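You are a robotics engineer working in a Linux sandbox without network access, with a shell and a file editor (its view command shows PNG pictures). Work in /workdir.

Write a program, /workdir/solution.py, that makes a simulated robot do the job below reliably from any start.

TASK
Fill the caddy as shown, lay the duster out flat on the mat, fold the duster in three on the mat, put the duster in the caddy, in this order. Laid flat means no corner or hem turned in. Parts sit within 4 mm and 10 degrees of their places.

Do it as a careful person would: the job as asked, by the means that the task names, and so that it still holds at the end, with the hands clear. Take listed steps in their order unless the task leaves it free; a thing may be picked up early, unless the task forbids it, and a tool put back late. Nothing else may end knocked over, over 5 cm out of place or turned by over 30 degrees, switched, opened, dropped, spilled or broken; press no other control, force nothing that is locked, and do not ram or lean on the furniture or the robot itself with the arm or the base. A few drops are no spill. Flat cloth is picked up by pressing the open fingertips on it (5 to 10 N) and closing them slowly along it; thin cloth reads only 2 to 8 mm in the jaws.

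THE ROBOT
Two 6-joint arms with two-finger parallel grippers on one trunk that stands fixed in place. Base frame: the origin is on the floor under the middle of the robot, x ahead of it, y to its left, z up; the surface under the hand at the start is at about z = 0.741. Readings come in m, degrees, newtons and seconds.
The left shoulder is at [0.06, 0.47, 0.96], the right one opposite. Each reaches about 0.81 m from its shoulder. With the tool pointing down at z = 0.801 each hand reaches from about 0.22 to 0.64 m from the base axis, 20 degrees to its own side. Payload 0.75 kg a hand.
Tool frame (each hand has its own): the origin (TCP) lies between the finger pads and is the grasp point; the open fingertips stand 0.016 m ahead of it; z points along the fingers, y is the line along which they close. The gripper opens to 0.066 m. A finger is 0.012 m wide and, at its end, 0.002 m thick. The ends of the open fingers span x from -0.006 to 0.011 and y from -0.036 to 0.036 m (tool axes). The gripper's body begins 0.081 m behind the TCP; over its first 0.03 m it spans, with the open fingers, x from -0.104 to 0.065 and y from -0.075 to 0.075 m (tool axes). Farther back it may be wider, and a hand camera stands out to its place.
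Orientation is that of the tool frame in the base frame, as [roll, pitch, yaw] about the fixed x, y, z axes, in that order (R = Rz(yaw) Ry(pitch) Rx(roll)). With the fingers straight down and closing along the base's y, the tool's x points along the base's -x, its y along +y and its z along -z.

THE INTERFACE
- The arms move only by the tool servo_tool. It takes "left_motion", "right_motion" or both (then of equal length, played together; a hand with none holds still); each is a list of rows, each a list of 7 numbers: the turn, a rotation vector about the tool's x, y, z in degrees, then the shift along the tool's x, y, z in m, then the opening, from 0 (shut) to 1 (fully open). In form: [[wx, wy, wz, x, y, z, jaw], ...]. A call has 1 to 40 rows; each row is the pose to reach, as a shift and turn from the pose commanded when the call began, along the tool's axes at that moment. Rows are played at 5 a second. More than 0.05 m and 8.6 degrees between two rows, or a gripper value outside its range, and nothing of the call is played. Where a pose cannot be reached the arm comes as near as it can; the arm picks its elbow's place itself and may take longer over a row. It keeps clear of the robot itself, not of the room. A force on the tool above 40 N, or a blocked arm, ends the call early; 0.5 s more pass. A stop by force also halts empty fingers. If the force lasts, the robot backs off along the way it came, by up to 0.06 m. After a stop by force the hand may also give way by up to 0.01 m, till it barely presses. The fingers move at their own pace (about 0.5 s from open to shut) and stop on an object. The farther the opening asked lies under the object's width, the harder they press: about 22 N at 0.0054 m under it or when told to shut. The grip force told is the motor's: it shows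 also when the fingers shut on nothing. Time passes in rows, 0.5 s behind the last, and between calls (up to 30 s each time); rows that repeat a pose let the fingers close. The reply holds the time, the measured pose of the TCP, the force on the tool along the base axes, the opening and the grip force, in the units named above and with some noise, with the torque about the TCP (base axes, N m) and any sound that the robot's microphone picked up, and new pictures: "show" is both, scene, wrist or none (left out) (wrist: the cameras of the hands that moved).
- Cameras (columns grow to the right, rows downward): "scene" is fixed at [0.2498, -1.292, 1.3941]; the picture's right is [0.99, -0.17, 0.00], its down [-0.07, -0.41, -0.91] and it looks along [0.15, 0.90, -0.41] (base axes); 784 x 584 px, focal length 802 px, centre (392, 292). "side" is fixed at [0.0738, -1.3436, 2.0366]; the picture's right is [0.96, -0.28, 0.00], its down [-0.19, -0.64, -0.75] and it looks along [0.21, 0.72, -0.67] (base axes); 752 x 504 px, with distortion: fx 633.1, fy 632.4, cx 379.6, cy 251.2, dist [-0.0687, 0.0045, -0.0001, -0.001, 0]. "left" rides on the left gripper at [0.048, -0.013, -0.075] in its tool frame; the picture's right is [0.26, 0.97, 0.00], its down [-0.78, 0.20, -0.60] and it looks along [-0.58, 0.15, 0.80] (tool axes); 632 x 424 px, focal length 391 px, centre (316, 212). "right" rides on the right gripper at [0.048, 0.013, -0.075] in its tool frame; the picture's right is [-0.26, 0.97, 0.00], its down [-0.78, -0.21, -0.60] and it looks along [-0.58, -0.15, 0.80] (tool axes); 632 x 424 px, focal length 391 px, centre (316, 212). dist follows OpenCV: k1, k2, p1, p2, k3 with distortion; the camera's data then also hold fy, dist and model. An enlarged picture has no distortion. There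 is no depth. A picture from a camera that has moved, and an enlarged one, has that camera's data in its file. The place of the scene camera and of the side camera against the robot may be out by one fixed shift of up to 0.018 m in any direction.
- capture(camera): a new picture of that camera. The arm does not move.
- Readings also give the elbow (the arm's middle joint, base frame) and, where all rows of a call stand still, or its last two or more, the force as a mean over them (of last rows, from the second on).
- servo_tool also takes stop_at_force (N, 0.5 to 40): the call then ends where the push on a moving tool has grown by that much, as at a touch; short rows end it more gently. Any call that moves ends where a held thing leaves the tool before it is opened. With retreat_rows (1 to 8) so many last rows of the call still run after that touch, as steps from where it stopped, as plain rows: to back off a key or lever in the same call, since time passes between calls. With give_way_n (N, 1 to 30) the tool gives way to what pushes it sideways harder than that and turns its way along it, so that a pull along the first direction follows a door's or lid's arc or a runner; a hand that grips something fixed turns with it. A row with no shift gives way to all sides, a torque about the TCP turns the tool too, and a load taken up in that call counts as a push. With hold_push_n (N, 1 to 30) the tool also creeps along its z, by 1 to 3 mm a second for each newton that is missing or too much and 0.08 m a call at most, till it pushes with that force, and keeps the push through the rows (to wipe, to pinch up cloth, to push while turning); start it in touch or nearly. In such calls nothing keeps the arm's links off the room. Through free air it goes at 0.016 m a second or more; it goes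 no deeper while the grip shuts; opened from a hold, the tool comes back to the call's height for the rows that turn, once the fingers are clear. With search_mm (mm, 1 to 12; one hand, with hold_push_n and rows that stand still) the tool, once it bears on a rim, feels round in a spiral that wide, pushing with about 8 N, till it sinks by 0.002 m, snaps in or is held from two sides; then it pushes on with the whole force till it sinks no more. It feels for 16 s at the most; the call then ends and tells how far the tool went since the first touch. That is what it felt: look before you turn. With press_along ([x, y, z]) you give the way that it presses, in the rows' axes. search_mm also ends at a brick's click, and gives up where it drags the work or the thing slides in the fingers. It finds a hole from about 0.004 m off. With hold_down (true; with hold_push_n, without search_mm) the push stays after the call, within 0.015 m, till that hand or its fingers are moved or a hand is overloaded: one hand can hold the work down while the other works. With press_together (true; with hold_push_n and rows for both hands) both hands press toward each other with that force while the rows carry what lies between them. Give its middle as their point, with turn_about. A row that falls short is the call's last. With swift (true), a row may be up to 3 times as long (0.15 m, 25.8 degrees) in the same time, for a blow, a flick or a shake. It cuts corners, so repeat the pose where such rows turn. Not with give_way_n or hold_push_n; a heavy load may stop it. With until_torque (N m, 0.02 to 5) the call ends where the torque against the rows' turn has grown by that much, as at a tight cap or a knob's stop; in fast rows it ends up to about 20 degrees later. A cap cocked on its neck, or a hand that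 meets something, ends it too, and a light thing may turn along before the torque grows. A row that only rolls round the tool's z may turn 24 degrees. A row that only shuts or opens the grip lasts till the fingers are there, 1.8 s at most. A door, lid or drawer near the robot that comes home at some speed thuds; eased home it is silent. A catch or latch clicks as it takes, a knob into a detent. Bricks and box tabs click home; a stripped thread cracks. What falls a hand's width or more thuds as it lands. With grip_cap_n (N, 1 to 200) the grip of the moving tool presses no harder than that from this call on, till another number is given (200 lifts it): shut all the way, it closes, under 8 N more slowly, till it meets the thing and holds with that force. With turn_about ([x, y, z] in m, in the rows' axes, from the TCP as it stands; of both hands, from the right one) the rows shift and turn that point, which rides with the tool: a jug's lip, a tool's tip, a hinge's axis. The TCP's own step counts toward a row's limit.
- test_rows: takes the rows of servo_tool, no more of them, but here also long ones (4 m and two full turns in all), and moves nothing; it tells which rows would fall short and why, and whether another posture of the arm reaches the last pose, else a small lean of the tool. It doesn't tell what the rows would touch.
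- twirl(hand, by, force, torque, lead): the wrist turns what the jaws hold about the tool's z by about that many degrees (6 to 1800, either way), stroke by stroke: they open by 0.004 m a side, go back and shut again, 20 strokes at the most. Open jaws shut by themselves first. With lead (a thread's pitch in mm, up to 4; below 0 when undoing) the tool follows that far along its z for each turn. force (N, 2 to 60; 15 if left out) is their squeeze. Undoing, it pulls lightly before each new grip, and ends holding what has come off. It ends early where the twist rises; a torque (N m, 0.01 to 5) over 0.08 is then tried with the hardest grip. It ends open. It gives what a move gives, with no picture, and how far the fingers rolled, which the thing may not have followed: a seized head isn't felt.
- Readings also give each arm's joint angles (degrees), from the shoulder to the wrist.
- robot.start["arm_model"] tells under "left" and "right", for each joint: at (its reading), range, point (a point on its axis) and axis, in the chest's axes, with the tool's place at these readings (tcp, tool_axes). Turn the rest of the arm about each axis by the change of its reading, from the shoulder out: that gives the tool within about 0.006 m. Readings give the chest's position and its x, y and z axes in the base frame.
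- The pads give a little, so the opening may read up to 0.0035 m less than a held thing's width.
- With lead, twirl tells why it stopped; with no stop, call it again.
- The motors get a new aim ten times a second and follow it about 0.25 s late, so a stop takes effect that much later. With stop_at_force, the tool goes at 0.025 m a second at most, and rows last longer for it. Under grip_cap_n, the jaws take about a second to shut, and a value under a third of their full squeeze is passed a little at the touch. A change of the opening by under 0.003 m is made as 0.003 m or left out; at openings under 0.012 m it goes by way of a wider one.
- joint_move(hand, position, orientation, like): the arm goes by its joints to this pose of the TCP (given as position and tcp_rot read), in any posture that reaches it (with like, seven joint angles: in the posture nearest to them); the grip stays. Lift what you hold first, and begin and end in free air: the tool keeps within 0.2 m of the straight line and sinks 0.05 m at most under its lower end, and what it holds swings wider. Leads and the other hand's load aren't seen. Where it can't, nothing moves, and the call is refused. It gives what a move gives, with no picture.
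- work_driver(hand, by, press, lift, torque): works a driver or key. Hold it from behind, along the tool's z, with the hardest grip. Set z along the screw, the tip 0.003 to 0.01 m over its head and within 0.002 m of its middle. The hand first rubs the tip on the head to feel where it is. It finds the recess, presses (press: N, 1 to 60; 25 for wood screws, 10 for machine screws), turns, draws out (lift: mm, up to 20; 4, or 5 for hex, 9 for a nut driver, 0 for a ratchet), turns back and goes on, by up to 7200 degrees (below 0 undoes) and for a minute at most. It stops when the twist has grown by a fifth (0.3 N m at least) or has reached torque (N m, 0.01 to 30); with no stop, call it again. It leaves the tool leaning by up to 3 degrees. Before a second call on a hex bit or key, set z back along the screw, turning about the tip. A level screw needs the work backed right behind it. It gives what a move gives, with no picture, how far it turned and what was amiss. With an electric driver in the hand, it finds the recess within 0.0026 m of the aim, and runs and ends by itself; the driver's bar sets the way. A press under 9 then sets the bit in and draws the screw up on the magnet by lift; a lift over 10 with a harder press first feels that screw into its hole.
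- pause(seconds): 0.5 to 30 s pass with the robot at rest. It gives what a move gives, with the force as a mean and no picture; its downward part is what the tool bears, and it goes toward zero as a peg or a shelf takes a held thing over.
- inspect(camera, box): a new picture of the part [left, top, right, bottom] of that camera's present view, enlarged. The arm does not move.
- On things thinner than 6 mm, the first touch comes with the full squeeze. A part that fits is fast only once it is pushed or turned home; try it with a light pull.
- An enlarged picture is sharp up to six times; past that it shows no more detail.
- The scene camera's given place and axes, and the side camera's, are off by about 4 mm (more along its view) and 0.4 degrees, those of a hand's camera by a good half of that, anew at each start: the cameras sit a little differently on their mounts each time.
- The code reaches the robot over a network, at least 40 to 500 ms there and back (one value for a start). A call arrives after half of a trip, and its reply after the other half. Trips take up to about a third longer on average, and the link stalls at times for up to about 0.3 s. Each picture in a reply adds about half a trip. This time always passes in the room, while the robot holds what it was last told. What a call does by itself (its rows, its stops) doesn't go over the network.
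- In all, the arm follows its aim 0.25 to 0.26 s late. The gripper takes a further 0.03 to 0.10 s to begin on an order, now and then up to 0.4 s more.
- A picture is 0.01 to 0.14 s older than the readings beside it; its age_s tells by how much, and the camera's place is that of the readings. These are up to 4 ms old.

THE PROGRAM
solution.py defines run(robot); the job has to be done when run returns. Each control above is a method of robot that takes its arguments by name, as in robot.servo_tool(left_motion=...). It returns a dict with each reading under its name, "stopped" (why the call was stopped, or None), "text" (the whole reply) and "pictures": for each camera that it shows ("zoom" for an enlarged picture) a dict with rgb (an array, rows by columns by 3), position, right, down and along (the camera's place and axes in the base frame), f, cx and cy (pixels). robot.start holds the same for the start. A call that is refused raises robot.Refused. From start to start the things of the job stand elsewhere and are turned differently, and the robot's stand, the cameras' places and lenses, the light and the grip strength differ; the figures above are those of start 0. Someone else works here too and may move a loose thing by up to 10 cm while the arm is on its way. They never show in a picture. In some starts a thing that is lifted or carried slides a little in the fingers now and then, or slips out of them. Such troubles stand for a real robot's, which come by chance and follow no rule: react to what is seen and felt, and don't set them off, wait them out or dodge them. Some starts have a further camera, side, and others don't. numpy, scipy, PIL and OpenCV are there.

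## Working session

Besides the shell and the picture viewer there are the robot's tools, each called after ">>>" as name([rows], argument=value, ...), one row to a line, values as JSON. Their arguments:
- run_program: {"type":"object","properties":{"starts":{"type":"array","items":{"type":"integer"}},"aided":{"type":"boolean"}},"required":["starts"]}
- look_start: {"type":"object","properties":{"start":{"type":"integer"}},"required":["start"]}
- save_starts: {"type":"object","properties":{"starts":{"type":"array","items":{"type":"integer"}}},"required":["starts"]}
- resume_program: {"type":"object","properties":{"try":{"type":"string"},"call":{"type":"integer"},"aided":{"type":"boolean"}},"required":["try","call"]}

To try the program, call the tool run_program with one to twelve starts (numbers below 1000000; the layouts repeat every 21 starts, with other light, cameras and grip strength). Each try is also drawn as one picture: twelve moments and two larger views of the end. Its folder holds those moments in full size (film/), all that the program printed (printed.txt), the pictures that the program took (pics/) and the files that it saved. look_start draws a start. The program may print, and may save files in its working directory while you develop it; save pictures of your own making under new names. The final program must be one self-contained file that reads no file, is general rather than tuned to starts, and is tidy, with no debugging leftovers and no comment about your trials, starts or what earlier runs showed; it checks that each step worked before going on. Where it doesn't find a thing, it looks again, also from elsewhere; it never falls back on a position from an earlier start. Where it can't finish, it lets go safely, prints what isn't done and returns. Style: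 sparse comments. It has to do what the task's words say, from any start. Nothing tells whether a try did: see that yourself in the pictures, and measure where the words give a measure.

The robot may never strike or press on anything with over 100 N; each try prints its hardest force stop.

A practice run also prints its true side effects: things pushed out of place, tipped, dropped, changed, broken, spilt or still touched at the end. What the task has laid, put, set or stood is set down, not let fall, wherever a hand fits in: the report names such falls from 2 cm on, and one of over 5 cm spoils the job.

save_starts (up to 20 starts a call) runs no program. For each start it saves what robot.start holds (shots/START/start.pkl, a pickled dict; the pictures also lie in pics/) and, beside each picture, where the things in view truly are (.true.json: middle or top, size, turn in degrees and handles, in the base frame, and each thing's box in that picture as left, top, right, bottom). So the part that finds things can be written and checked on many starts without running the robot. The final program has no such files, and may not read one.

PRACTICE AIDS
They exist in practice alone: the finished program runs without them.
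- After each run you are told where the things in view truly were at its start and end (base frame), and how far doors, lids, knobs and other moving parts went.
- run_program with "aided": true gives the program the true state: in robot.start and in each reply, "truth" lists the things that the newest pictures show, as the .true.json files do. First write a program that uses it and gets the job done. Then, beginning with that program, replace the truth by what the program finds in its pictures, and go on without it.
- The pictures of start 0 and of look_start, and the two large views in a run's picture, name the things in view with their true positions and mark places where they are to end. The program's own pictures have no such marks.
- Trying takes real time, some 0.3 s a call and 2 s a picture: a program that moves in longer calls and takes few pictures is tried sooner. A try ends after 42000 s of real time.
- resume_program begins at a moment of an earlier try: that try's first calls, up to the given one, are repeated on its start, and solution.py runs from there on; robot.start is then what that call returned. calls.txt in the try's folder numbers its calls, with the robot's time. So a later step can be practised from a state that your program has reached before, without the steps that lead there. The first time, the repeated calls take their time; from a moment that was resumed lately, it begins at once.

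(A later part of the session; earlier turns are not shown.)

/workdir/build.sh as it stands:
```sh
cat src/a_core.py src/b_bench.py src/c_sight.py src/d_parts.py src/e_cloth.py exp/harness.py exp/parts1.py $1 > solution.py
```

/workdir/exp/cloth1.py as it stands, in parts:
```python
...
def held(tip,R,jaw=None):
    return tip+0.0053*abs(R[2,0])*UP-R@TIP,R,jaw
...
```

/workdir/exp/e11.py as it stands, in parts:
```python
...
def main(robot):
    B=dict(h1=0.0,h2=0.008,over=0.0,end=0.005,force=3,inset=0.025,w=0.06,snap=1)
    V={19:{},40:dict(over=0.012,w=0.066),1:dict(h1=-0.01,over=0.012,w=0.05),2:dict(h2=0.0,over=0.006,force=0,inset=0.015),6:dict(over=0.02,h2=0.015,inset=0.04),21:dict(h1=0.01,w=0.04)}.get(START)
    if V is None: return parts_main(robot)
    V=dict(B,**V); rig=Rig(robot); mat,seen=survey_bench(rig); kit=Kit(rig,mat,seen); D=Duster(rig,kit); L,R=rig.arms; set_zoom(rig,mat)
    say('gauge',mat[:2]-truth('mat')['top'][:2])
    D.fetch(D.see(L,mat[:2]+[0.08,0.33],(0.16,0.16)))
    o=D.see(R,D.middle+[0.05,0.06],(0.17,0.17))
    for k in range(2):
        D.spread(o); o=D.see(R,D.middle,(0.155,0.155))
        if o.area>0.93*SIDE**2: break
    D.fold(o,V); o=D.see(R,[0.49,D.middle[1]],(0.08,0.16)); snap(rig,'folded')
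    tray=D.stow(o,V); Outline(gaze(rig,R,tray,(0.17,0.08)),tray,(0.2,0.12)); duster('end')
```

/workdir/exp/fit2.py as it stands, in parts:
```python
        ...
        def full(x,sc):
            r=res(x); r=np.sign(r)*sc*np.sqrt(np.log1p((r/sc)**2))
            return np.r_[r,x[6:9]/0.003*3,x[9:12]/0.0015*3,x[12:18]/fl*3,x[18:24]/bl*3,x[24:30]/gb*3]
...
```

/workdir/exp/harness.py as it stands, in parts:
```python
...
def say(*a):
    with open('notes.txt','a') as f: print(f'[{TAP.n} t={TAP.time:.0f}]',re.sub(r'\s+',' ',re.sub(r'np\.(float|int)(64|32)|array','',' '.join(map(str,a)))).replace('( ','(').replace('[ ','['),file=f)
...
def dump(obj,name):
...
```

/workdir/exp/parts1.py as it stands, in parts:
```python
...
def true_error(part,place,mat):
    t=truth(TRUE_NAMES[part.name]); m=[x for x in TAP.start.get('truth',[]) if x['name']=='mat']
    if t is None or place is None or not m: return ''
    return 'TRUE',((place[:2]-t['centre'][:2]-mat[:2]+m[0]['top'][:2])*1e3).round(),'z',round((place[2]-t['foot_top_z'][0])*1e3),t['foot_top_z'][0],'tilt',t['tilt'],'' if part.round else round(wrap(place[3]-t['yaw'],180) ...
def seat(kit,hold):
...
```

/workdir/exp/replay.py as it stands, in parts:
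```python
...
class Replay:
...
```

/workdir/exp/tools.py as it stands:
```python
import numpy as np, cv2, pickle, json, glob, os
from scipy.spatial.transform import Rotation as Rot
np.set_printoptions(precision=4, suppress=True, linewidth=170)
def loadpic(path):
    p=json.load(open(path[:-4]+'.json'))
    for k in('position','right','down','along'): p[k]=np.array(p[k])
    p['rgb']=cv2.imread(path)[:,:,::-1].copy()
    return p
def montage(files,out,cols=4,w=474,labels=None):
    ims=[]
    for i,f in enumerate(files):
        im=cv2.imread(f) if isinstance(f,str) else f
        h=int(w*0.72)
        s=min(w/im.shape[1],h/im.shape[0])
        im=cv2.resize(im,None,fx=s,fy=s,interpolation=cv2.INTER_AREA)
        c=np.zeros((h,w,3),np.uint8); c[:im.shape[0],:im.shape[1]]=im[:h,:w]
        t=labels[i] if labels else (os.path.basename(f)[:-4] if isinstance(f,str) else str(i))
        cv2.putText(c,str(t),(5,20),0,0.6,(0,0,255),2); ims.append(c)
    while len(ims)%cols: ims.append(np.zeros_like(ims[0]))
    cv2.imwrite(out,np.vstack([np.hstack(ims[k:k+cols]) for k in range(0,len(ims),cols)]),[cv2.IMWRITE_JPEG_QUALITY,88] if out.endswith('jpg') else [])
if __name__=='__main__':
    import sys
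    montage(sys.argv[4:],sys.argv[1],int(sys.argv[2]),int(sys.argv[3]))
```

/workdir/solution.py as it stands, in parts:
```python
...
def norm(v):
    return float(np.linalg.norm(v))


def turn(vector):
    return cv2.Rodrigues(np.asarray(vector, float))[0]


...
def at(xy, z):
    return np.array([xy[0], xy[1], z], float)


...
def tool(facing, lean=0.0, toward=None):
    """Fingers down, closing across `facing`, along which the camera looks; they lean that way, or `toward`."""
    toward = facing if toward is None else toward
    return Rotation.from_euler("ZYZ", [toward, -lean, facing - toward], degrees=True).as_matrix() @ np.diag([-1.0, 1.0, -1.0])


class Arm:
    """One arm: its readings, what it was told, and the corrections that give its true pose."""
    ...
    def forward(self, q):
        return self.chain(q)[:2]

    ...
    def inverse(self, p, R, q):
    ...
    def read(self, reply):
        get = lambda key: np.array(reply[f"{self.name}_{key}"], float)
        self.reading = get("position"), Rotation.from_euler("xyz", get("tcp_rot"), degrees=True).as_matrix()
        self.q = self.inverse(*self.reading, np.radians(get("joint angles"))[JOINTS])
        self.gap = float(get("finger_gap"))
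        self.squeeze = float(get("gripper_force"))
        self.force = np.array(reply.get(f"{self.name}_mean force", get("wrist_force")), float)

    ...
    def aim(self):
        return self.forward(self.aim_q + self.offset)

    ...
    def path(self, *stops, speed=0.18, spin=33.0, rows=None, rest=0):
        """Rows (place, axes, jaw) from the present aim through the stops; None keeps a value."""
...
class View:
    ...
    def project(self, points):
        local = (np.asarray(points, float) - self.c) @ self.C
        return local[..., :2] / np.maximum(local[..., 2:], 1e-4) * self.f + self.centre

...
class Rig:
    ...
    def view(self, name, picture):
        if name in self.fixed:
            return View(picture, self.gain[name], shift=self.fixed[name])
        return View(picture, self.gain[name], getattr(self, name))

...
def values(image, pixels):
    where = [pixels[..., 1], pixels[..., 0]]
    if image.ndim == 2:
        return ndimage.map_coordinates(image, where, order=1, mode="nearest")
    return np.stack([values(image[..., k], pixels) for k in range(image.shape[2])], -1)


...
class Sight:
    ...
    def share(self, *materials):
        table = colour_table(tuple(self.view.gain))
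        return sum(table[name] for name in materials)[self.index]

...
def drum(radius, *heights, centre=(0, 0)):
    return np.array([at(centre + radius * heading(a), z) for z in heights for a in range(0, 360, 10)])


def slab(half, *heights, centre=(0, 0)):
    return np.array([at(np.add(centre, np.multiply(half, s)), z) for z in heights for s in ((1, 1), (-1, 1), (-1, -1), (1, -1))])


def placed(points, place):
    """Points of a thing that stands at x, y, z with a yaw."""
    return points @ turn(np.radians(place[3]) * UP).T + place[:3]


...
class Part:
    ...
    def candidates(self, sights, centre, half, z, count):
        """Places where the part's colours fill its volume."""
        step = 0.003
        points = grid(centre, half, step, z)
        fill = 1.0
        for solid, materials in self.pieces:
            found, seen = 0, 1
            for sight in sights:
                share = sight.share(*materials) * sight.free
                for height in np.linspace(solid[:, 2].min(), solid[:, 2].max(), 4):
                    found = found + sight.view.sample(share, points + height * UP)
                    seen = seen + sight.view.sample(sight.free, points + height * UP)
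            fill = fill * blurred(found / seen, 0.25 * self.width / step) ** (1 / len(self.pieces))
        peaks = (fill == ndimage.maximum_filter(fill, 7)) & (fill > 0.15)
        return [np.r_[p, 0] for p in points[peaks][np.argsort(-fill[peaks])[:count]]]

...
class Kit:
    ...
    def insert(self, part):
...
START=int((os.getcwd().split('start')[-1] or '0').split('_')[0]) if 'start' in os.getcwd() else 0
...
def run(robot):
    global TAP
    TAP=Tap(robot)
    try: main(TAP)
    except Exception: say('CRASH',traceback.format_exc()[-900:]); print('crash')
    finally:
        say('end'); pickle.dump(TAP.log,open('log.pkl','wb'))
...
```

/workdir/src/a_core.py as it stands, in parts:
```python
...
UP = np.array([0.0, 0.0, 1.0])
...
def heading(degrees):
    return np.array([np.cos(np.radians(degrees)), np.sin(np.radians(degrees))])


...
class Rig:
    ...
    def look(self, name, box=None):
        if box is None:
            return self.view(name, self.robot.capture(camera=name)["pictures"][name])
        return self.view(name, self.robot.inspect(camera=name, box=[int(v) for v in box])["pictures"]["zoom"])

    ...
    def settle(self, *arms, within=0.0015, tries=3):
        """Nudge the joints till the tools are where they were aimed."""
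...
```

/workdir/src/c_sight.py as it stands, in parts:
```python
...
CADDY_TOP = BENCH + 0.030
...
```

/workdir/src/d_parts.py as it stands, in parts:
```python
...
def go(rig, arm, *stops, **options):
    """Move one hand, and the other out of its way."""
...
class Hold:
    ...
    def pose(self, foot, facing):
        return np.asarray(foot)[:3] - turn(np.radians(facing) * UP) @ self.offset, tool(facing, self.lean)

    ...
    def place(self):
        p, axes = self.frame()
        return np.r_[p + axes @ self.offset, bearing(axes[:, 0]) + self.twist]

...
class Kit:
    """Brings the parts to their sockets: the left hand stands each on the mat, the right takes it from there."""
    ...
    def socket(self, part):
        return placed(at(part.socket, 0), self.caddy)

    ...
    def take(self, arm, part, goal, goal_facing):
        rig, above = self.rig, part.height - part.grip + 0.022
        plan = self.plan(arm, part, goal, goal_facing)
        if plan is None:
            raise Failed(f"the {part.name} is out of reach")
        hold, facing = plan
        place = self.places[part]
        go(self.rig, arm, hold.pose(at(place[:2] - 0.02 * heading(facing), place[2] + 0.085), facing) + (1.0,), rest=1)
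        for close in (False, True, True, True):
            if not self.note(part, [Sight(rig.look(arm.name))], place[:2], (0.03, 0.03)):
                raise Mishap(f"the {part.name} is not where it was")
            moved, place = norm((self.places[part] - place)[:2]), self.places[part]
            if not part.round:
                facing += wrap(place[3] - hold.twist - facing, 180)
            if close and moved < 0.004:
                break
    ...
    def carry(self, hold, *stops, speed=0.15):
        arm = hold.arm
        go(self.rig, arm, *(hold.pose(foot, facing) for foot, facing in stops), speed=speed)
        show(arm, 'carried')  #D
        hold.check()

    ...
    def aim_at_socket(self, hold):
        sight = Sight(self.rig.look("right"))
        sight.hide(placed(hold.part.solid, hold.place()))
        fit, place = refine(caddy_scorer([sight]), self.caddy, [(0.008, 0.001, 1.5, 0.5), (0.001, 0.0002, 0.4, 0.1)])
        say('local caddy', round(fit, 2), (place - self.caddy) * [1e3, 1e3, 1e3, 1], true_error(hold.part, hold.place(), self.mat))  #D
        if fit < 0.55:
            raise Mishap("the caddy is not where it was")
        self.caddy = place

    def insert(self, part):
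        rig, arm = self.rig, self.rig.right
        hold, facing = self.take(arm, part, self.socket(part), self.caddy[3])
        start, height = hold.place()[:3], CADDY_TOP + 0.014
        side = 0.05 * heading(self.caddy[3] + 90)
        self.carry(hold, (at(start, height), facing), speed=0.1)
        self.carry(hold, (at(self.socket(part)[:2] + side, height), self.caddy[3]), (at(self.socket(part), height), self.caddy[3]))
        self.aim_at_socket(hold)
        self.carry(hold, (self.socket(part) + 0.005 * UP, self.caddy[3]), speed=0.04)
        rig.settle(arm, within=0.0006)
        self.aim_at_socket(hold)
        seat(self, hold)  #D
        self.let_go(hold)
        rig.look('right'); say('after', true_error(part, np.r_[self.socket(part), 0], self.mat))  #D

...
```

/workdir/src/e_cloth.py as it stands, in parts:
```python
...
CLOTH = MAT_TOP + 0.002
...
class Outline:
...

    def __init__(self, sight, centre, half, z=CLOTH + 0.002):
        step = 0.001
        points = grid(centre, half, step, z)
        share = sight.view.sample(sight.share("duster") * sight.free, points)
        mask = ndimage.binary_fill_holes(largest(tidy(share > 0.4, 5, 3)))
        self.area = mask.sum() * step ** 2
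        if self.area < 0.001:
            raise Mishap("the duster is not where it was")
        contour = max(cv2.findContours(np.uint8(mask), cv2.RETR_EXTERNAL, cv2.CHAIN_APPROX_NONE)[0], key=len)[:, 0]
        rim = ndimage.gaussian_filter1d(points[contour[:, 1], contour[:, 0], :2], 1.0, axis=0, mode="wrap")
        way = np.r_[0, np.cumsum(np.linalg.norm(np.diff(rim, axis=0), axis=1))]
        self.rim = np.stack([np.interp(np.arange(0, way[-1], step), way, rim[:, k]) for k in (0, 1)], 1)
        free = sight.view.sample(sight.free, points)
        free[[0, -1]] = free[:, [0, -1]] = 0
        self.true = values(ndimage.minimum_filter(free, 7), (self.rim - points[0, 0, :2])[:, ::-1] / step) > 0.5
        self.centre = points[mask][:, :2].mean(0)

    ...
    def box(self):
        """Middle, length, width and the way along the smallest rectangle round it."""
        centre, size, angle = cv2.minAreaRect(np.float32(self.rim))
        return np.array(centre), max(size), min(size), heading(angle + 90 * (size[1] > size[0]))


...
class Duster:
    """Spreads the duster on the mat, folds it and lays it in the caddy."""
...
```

View /workdir/v/a.jpg

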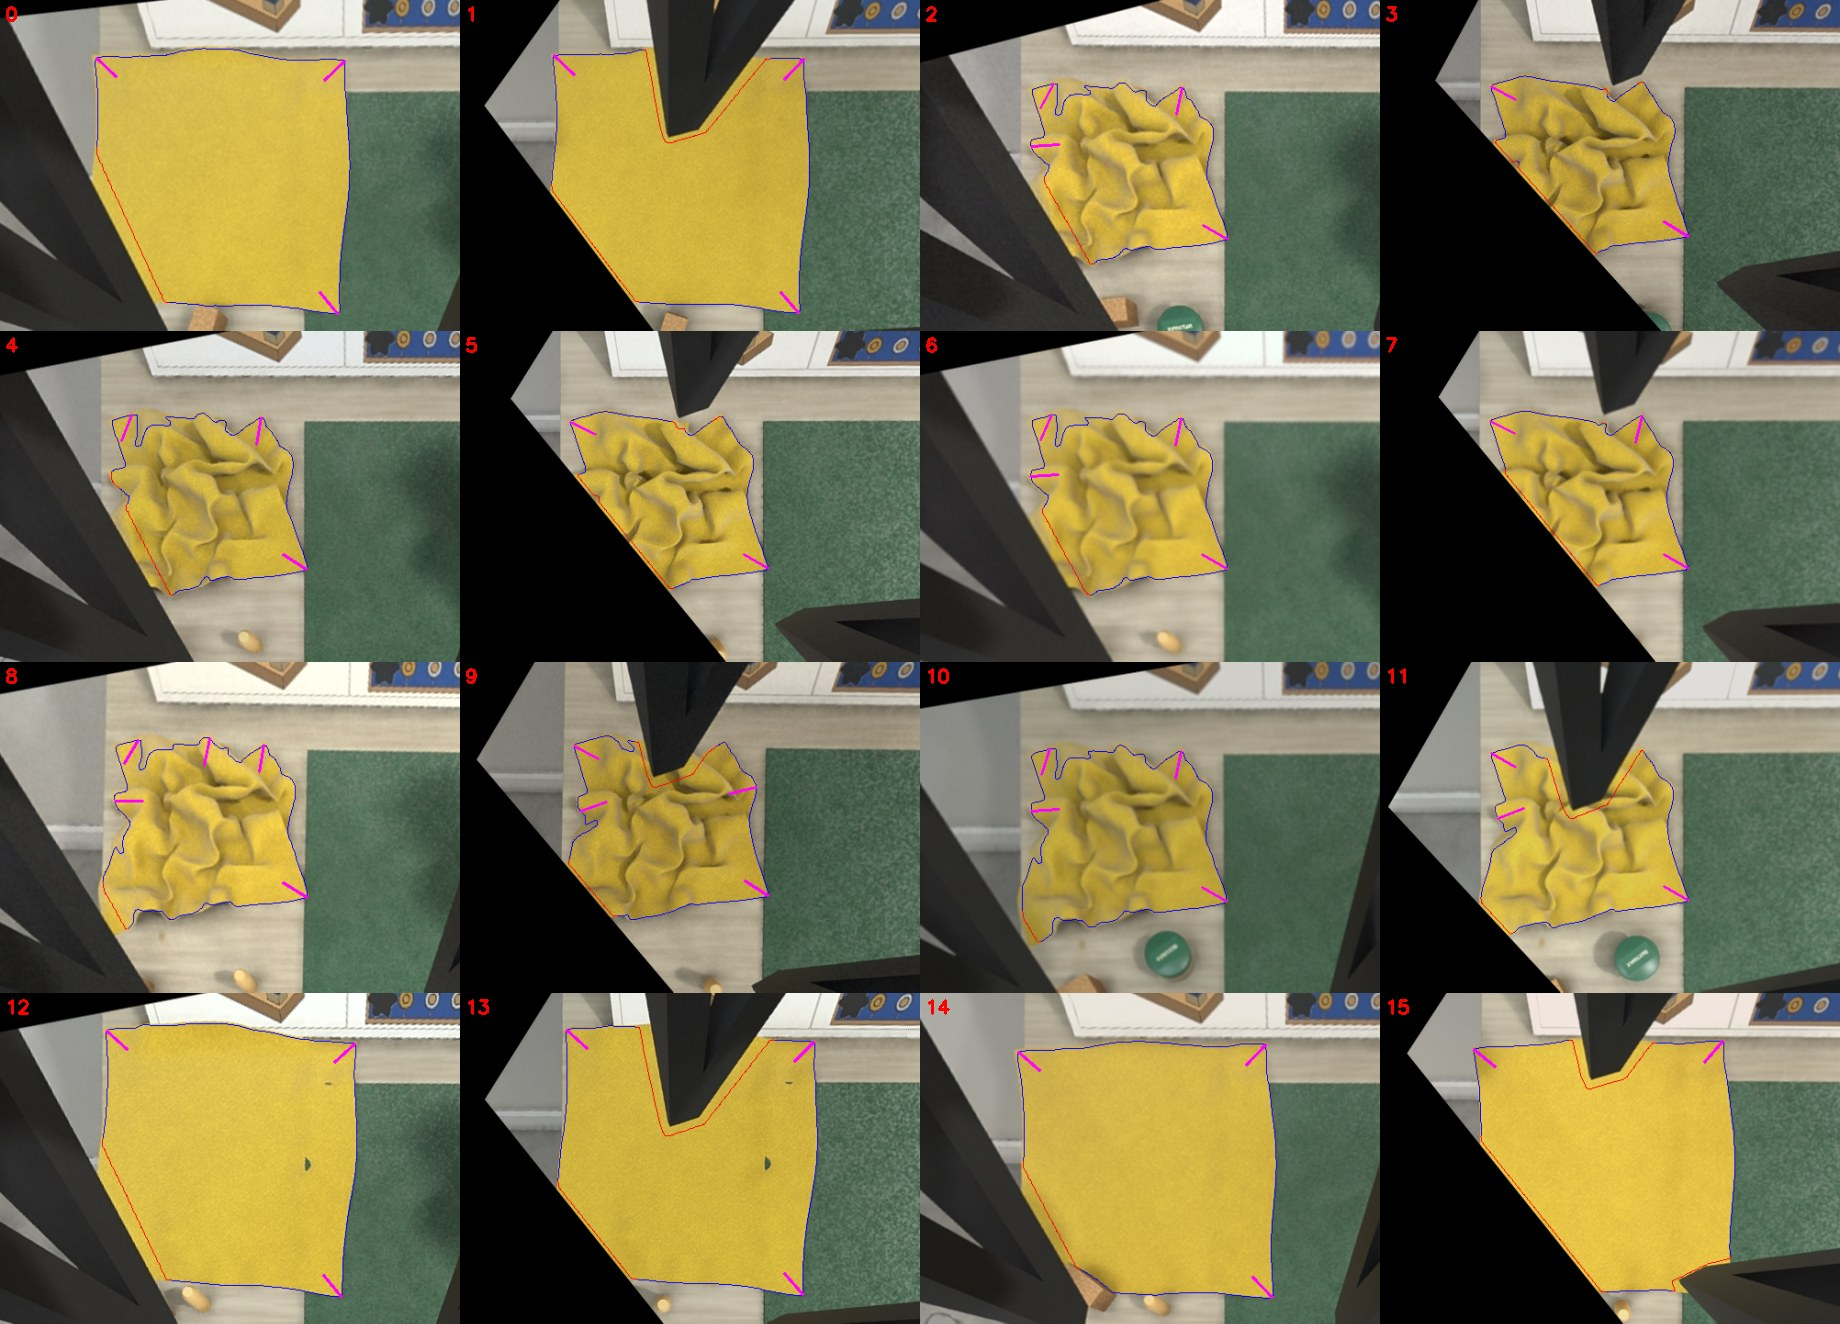

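```bash
cd /workdir; python3 - <<'E'
s=open('src/e_cloth.py').read()
s=s.replace('def __init__(self, sight, centre, half, z=CLOTH + 0.002):','def __init__(self, sight, centre, half, z=CLOTH + 0.002, materials=("duster", "tan")):').replace('sight.share("duster") * sight.free','sight.share(*materials) * sight.free')
open('src/e_cloth.py','w').write(s)
E
cat > exp/mock.py <<'E'
"""Kinematic stand-in with a painter's renderer: mock.py run START"""
import sys,os,pickle,numpy as np,importlib.util,cv2,gc,time
sys.path.insert(0,'/workdir/exp'); from replay import Replay
from scipy.spatial.transform import Rotation as Rot
N=['small oil bottle','dark filler stick','pale filler stick','cork rubbing block','beeswax tin']
COL=dict(amber=(105,58,22),grey=(66,67,69),dark=(60,42,33),tan=(170,135,88),lid=(60,119,90))
class Mock:
    class Refused(Exception): pass
    def __init__(s,d,M):
        s.R=Replay(d); s.start=s.R.start; s.n=18; s.M=M; s.last=s.start; s.pics=dict(s.start['pictures']); s.rig=None; s.shots=0
        s.arms={k:M.Arm(k,s.start) for k in('left','right')}; s.T={}
        for l in s.R.log[:19]:
            for t in l[2].get('truth',[]): s.T[t['name']+('/top' if 'top' in t else '')]=t
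        s.mat=np.array(s.T['mat/top']['top']); s.held={}; s.drops=0; s.calls=0
        s.parts={p:[np.r_[s.T[n]['centre'][:2],0.74],M.turn(np.radians(s.T[n]['yaw'])*M.UP)] for p,n in zip(M.PARTS,N)}
        s.caddy=np.r_[s.T['caddy']['centre'][:2],0.77,s.T['caddy']['yaw']+90]; s.cloth=np.array(s.T['duster']['own_corners']); s.cloth[:,2]=0.747
    def render(s,name):
        M=s.M; a=s.arms[name]; p,R=a.reading; C=R@a.eye[1]
        pic=dict(s.pics[name],position=p+R@a.eye[0],right=C[:,0],down=C[:,1],along=C[:,2]); v=s.rig.view(name,pic)
        im=np.full((424,632,3),(182,173,151),np.uint8)
        def fill(P,c):
            P=P[((P-v.c)@v.C[:,2])>0.01]
            if len(P)>2: cv2.fillConvexPoly(im,cv2.convexHull(np.clip(v.project(P)*8,-1e5,1e5).round().astype(np.int32)),c,cv2.LINE_AA,3)
        dense=lambda P:np.vstack([np.linspace(a,b,12) for a,b in zip(P,np.roll(P,1,0))])
        fill(dense(M.slab(M.MAT_HALF,0.743,centre=s.mat[:2])),(80,105,85)); fill(dense(M.placed(M.slab(M.CADDY_HALF,0),s.caddy)),(198,143,98))
        fill(dense(M.placed(M.slab(M.TRAY_HALF,0,centre=M.TRAY),s.caddy)),(130,90,58))
        for q in M.PARTS: fill(M.placed(M.drum(q.width/2,0,centre=q.socket) if q.round else M.slab(q.half[::-1],0,centre=q.socket),s.caddy),(80,52,33))
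        fill(dense(s.cloth),(199,172,60))
        for q,(c,A) in sorted(s.parts.items(),key=lambda x:-np.linalg.norm(x[1][0]-v.c)):
            for P,m in q.pieces:
                W=P@A.T+c
                if c[2]<0.76 and np.linalg.norm(c[:2]-M.placed(M.at(q.socket,0),s.caddy)[:2])<0.005: W[:,2]=np.maximum(W[:,2],0.77)
                fill(W,COL[m[0]])
        for side in(1,-1): fill(v.tool[0]+(M.FINGER*[0.85,0.9,1]+[0,v.gap/2+0.001,-0.001])*[1,side,1]@v.tool[1].T,(25,25,25))
        s.shots+=1; cv2.imwrite(f'{s.shots:03d}.jpg',im[:,:,::-1])
        return dict(pic,rgb=np.clip(im/s.rig.gain[name],0,255).astype(np.uint8))
    def __getattr__(s,name):
        M=s.M
        def call(**kw):
            if s.R.i<s.n:
                r=getattr(s.R,name)(**kw); s.pics.update(r['pictures'])
                if 'time' in r:
                    s.last=r
                    for a in s.arms.values(): a.read(r)
                return r
            s.rig=s.rig or [o for o in gc.get_objects() if isinstance(o,M.Rig)][0]; s.calls+=1
            r=dict(s.last,stopped=None,pictures={}); dt=0.8
            if name=='inspect': return dict(r,pictures={'zoom':s.pics[kw['camera']]})
            if name=='capture': return dict(r,pictures={kw['camera']:s.render(kw['camera']) if kw['camera'] in s.arms else s.pics[kw['camera']]})
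            released=[]
            for k,a in s.arms.items():
                rows=kw.get(k+'_motion'); b=getattr(s.rig,k)
                if rows:
                    assert len(rows)<=40 and np.isfinite(rows).all(); dt=0.8+0.2*len(rows)
                    p0,R0=b.told; q=a.q
                    for y in rows: q=a.inverse(p0+R0@y[3:6],R0@M.turn(np.radians(y[:3])),q)
                    if not 'search_mm' in kw: q=sys._getframe(2).f_locals['plans'][b][sys._getframe(2).f_locals['first']:][:40][-1][2] if 'plans' in sys._getframe(2).f_locals else sys._getframe(1).f_locals['plans'][b][sys._getframe(1).f_locals['first']:][:40][-1][2]
                    assert (q>a.limits[:,0]).all() and (q<a.limits[:,1]).all(),('limits',k,np.degrees(q))
                    p,R=a.forward(q); P,A=a.forward(q+b.offset); gap=y[6]*0.066; h=s.held.get(k)
                    if h and gap>h[3]+0.003:
                        released.append(s.held.pop(k)); h=None
                    if not h and gap<0.005 and a.gap>0.01:
                        for part,(c,B) in s.parts.items():
                            l=B.T@(P+A@M.PAD-c)
                            if np.linalg.norm(l[:2])<0.013 and 0<l[2]<part.height+0.005: h=s.held[k]=(part,A.T@(c-P),A.T@B,np.ptp(part.solid@B.T@A[:,1]) if not part.round else part.width)
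                        if not h and P[2]<0.775: h=s.held[k]=('cloth',0,0,0.002)
                    if h:
                        gap=max(gap,h[3])
                        if h[0]!='cloth': s.parts[h[0]]=[P+A@h[1],A@h[2]]
                    r[k+'_position']=p; r[k+'_tcp_rot']=Rot.from_matrix(R).as_euler('xyz',degrees=True); r[k+'_joint angles']=np.insert(np.degrees(q),2,0)
                    r[k+'_finger_gap']=gap; r[k+'_gripper_force']=25*(y[6]<0.01); r[k+'_wrist_force']=r[k+'_mean force']=[0,0,13]; a.read(r)
            if any(h[0]=='cloth' for h in released):
                s.drops+=1; x0=s.mat[0]-0.165; y=max(0,s.mat[1]-0.065); box=lambda xa,xb,ya,yb:np.array([[xa,yb,.747],[xa,ya,.747],[xb,ya,.747],[xb,yb,.747]])
                P=s.rig.right.aim[0]
                s.cloth=box(x0+.07,x0+.33,y-.09,y+.17) if s.drops==1 else M.placed(M.slab((0.14,0.047),-0.02,centre=M.TRAY),s.caddy) if P[1]<-0.25 else box(.44,.535,y-.14,y+.14) if P[0]>0.42 else box(x0,x0+.28,y-.14,y+.14)
            r['time']=s.last['time']+dt; s.last=r; return r
        return call
if __name__=='__main__':
    d=os.path.abspath(sys.argv[1]); t='/tmp/mock/x_start'+(sys.argv[2] if len(sys.argv)>2 else d.split('start')[-1]); os.system(f'rm -rf {t}; mkdir -p {t}'); os.chdir(t); open('notes.txt','w')
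    spec=importlib.util.spec_from_file_location('solution','/workdir/solution.py'); M=importlib.util.module_from_spec(spec); sys.modules['solution']=M; spec.loader.exec_module(M)
    t0=time.time(); m=Mock(d,M); M.run(m); print(''.join(open('notes.txt').readlines()[-2:])[-800:],'calls',m.calls,'shots',m.shots,'sim',round(m.last['time']),'cpu',round(time.time()-t0))
E
sh build.sh exp/e11.py; python3 exp/mock.py runs/013_start16 16; python3 exp/mock.py runs/014_start19 19
```

```text
the caddy is not where it was
crash
[85 t=109] CRASH Traceback (most recent call last): File "/workdir/solution.py", line 1440, in run try: main(TAP) ~~~~^^^^^ File "/workdir/solution.py", line 1486, in main if V is None: return parts_main(robot) ~~~~~~~~~~^^^^^^^ File "/workdir/solution.py", line 1471, in parts_main rig=Rig(robot); mat,seen=survey_bench(rig); kit=Kit(rig,mat,seen); kit.fill() ~~~~~~~~^^ File "/workdir/solution.py", line 1110, in fill self.seek(part) ~~~~~~~~~^^^^^^ File "/workdir/solution.py", line 989, in seek raise Failed(f"the {part.name} was not found") solution.Failed: the dark stick was not found 
[85 t=109] end
 calls 67 shots 19 sim 109 cpu 9
[82 t=131] end duster [[0.44, 0.455, 0.74], [0.43, 0.176, 0.744], [0.714, 0.167, 0.741], [0.718, 0.447, 0.741]] 1.0 0.746
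[82 t=131] end
 calls 64 shots 10 sim 131 cpu 9
```

```bash
cd /workdir; grep -E "caddy|note|MISH" /tmp/mock/x_start16/notes.txt | cut -c1-130 | tail -16; grep -E "see|gaze" /tmp/mock/x_start19/notes.txt | cut -c1-170; python3 exp/tools.py v/a.jpg 5 380 /tmp/mock/x_start16/0{03,05,06,07,14}.jpg /tmp/mock/x_start19/0*.jpg
```

```text
[20 t=23] note oil bottle 0.71 [0.3689 0.4099 0.74 0. ] ('TRUE', ([2., -2.]), 'z', 0, 0.74, 'tilt', 0, '')
[22 t=25] note oil bottle 0.67 [0.369 0.4099 0.74 0. ] ('TRUE', ([3., -2.]), 'z', 0, 0.74, 'tilt', 0, '')
[33 t=45] note oil bottle 0.6 [0.3929 0.0001 0.743 0. ] ('TRUE', ([26., -411.]), 'z', 3, 0.74, 'tilt', 0, '')
[35 t=46] note oil bottle 0.57 [0.393 0.0002 0.743 0. ] ('TRUE', ([26., -411.]), 'z', 3, 0.74, 'tilt', 0, '')
[41 t=54] local caddy 0.58 [0.4 -1.6 0. 0.2] ('TRUE', ([280., -634.]), 'z', 44, 0.74, 'tilt', 0, '')
[43 t=55] local caddy 0.57 [0. -0.4 0. 0.1] ('TRUE', ([280., -635.]), 'z', 35, 0.74, 'tilt', 0, '')
[54 t=66] note dark stick 0.8 [0.4111 0.3551 0.74 0. ] ('TRUE', ([3., -1.]), 'z', 0, 0.74, 'tilt', 0, '')
[56 t=68] note dark stick 0.8 [0.411 0.3552 0.74 0. ] ('TRUE', ([3., -1.]), 'z', 0, 0.74, 'tilt', 0, '')
[67 t=87] note dark stick 0.79 [0.3926 -0.0002 0.743 0. ] ('TRUE', ([-16., -357.]), 'z', 3, 0.74, 'tilt', 0, '')
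[69 t=88] note dark stick 0.79 [0.3927 -0.0001 0.743 0. ] ('TRUE', ([-16., -357.]), 'z', 3, 0.74, 'tilt', 0, '')
[75 t=96] local caddy 0.52 [0.4 0.2 0. 0.1] ('TRUE', ([175., -586.]), 'z', 44, 0.74, 'tilt', 0, '')
[75 t=96] MISHAP the caddy is not where it was
[79 t=101] note dark stick 0.0 None 
[81 t=103] note dark stick 0.0 None 
[83 t=106] note dark stick 0.0 None 
[85 t=109] note dark stick 0.0 None 
[19 t=21] gaze -5.5 [0.2828 0.298 1.1375]
[20 t=21] see 1.059 1.0 [0.3377 0.2856] [([0.43 , 0.176]), ([0.717, 0.167]), ([0.721, 0.447]), ([0.439, 0.455]), ([0.386, 0.325])]
[31 t=41] gaze -29.1 [0.318 -0.1796 1.1216]
[32 t=41] see 0.886 1.0 [0.263 0.263] [([0.396, -0.091]), ([0.655, -0.089]), ([0.656, 0.17 ]), ([0.396, 0.17 ])]
[45 t=67] gaze -15.1 [0.2675 -0.2392 1.1216]
[46 t=67] see 1.026 1.0 [0.283 0.283] [([0.326, -0.141]), ([0.606, -0.139]), ([0.605, 0.14 ]), ([0.325, 0.14 ])]
[63 t=98] gaze 0.4 [0.3279 -0.1812 1.1328]
[64 t=98] see 0.354 1.0 [0.283 0.0974] [([0.44, -0.14]), ([0.535, -0.14 ]), ([0.535, 0.141]), ([0.44, 0.14])]
[81 t=131] gaze 3.0 [0.4066 -0.4565 1.0169]
```

View /workdir/v/a.jpg

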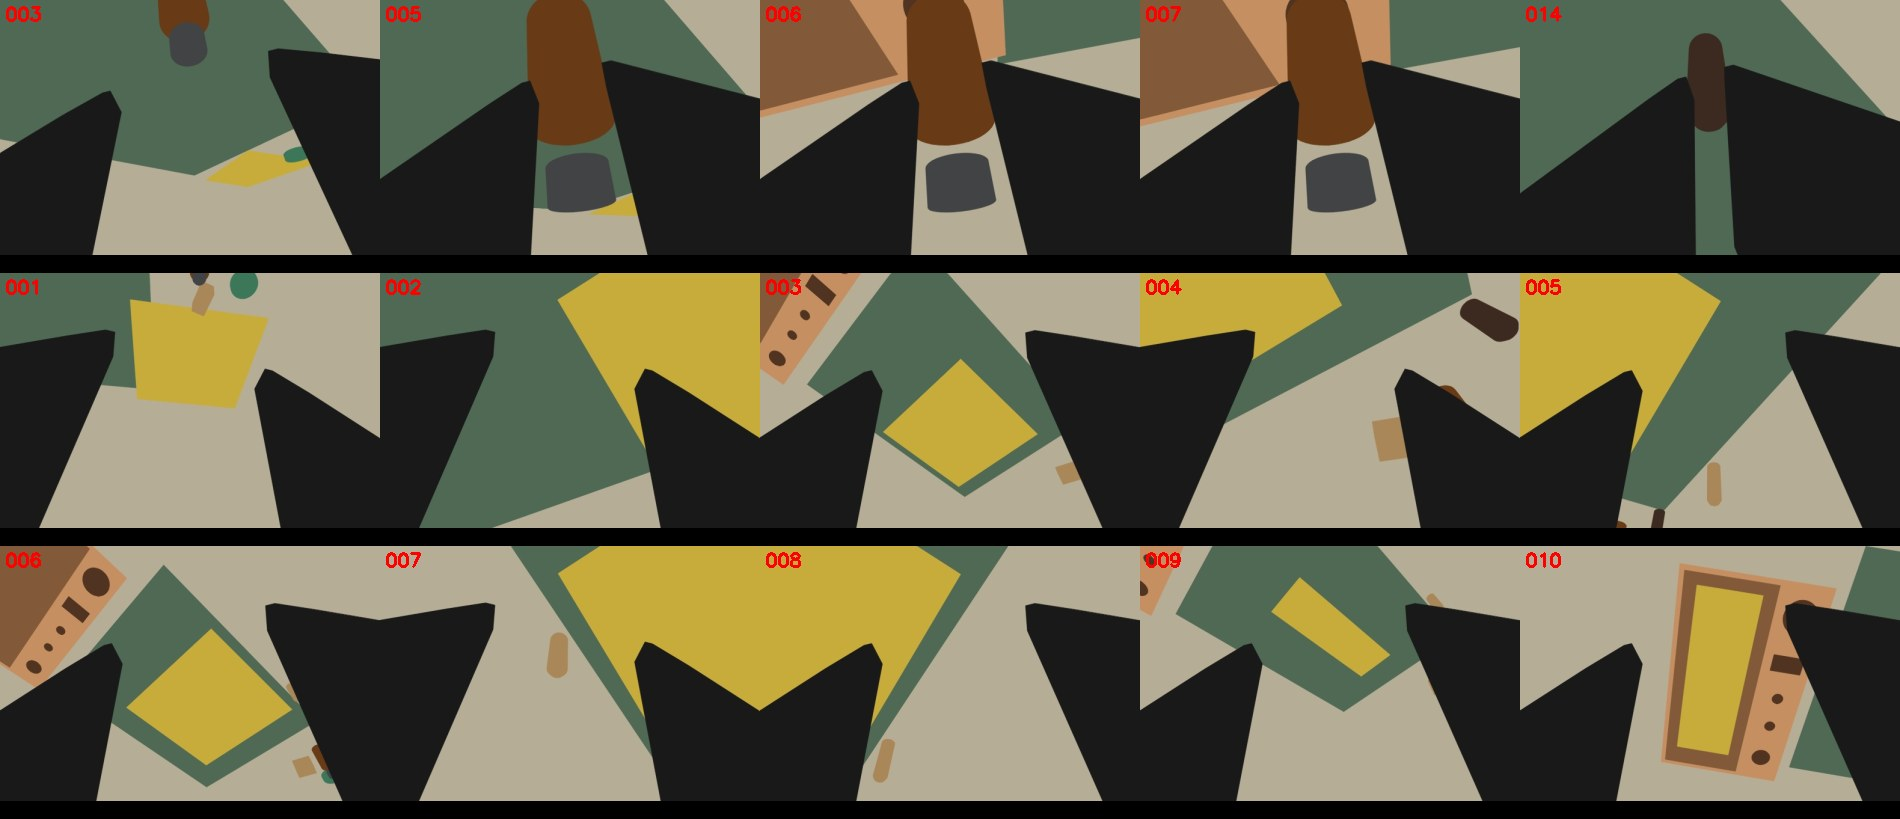

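```bash
cd /workdir; python3 - <<'E'
s=open('src/d_parts.py').read()
s=s.replace('''        go(self.rig, arm, hold.pose(at(place[:2] - 0.02 * heading(facing), place[2] + 0.085), facing) + (1.0,), rest=1)''',
'''        back = 0.025 + 0.0018 * hold.lean
        go(rig, arm, hold.pose(at(place[:2] - back * heading(facing), place[2] + 0.085), facing) + (1.0,), rest=1)''')
a=s.index("        start, height = hold.place()[:3], CADDY_TOP + 0.014"); b=s.index("        seat(self, hold)")
s=s[:a]+'''        start, height = hold.place()[:3], CADDY_TOP + 0.022
        beside = placed(at(part.socket + [-0.008 - 0.0007 * hold.lean, 0.022 + part.half[0]], 0.022), self.caddy)
        self.carry(hold, (at(start, height), facing), speed=0.1)
        self.carry(hold, (beside + 0.02 * at(heading(self.caddy[3] + 90), 0), self.caddy[3]), (beside, self.caddy[3]))
        self.aim_at_socket(hold)
        self.carry(hold, (self.socket(part) + 0.01 * UP, self.caddy[3]), speed=0.06)
        rig.settle(arm, within=0.001, tries=2)
        rig.look('right'); say('over', self.socket(part), self.caddy[3], hold.place(), true_error(part, hold.place(), self.mat))  #D
'''+s[b:]
s=s.replace("if fit < 0.55:","if fit < 0.4:")
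open('src/d_parts.py','w').write(s)
s=open('exp/parts1.py').read()
s=s.replace("kit=Kit(rig,mat,seen); kit.fill()","kit=Kit(rig,mat,seen); dump((rig,kit),'survey'); kit.fill()")
open('exp/parts1.py','w').write(s)
s=open('exp/e11.py').read()
s=s.replace("D=Duster(rig,kit);","D=Duster(rig,kit); dump((rig,kit),'survey');")
open('exp/e11.py','w').write(s)
E
sh build.sh exp/e11.py; python3 exp/mock.py runs/013_start16 16 | tail -4 | cut -c1-400; grep "local" /tmp/mock/x_start16/notes.txt | cut -c1-60;  python3 exp/mock.py runs/010_start4 5| tail -4 | cut -c1-400;  python3 exp/mock.py runs/014_start1 1| tail -2 | cut -c1-400
```

```text
[189 t=240] gaze 3.0 [0.4209 -0.2751 1.0052]
[190 t=240] end
 calls 172 shots 46 sim 240 cpu 11
[41 t=54] local caddy 0.67 [0.4 -1.6 0. 0.2] ('TRUE', ([252.
[75 t=96] local caddy 0.59 [0. -0.2 0. 0.2] ('TRUE', ([158.,
[109 t=139] local caddy 0.58 [-0.8 0.2 0. -0.5] ('TRUE', ([1
[143 t=185] local caddy 0.51 [1. 0.2 0. 0.3] ('TRUE', ([7., 
[177 t=227] local caddy 0.46 [-0.6 0.2 0. 0. ] ('TRUE', ([-1
[189 t=243] gaze 3.0 [0.4021 -0.2318 1.0057]
[190 t=243] end
 calls 172 shots 46 sim 243 cpu 10
[80 t=131] end
 calls 63 shots 9 sim 131 cpu 10
```

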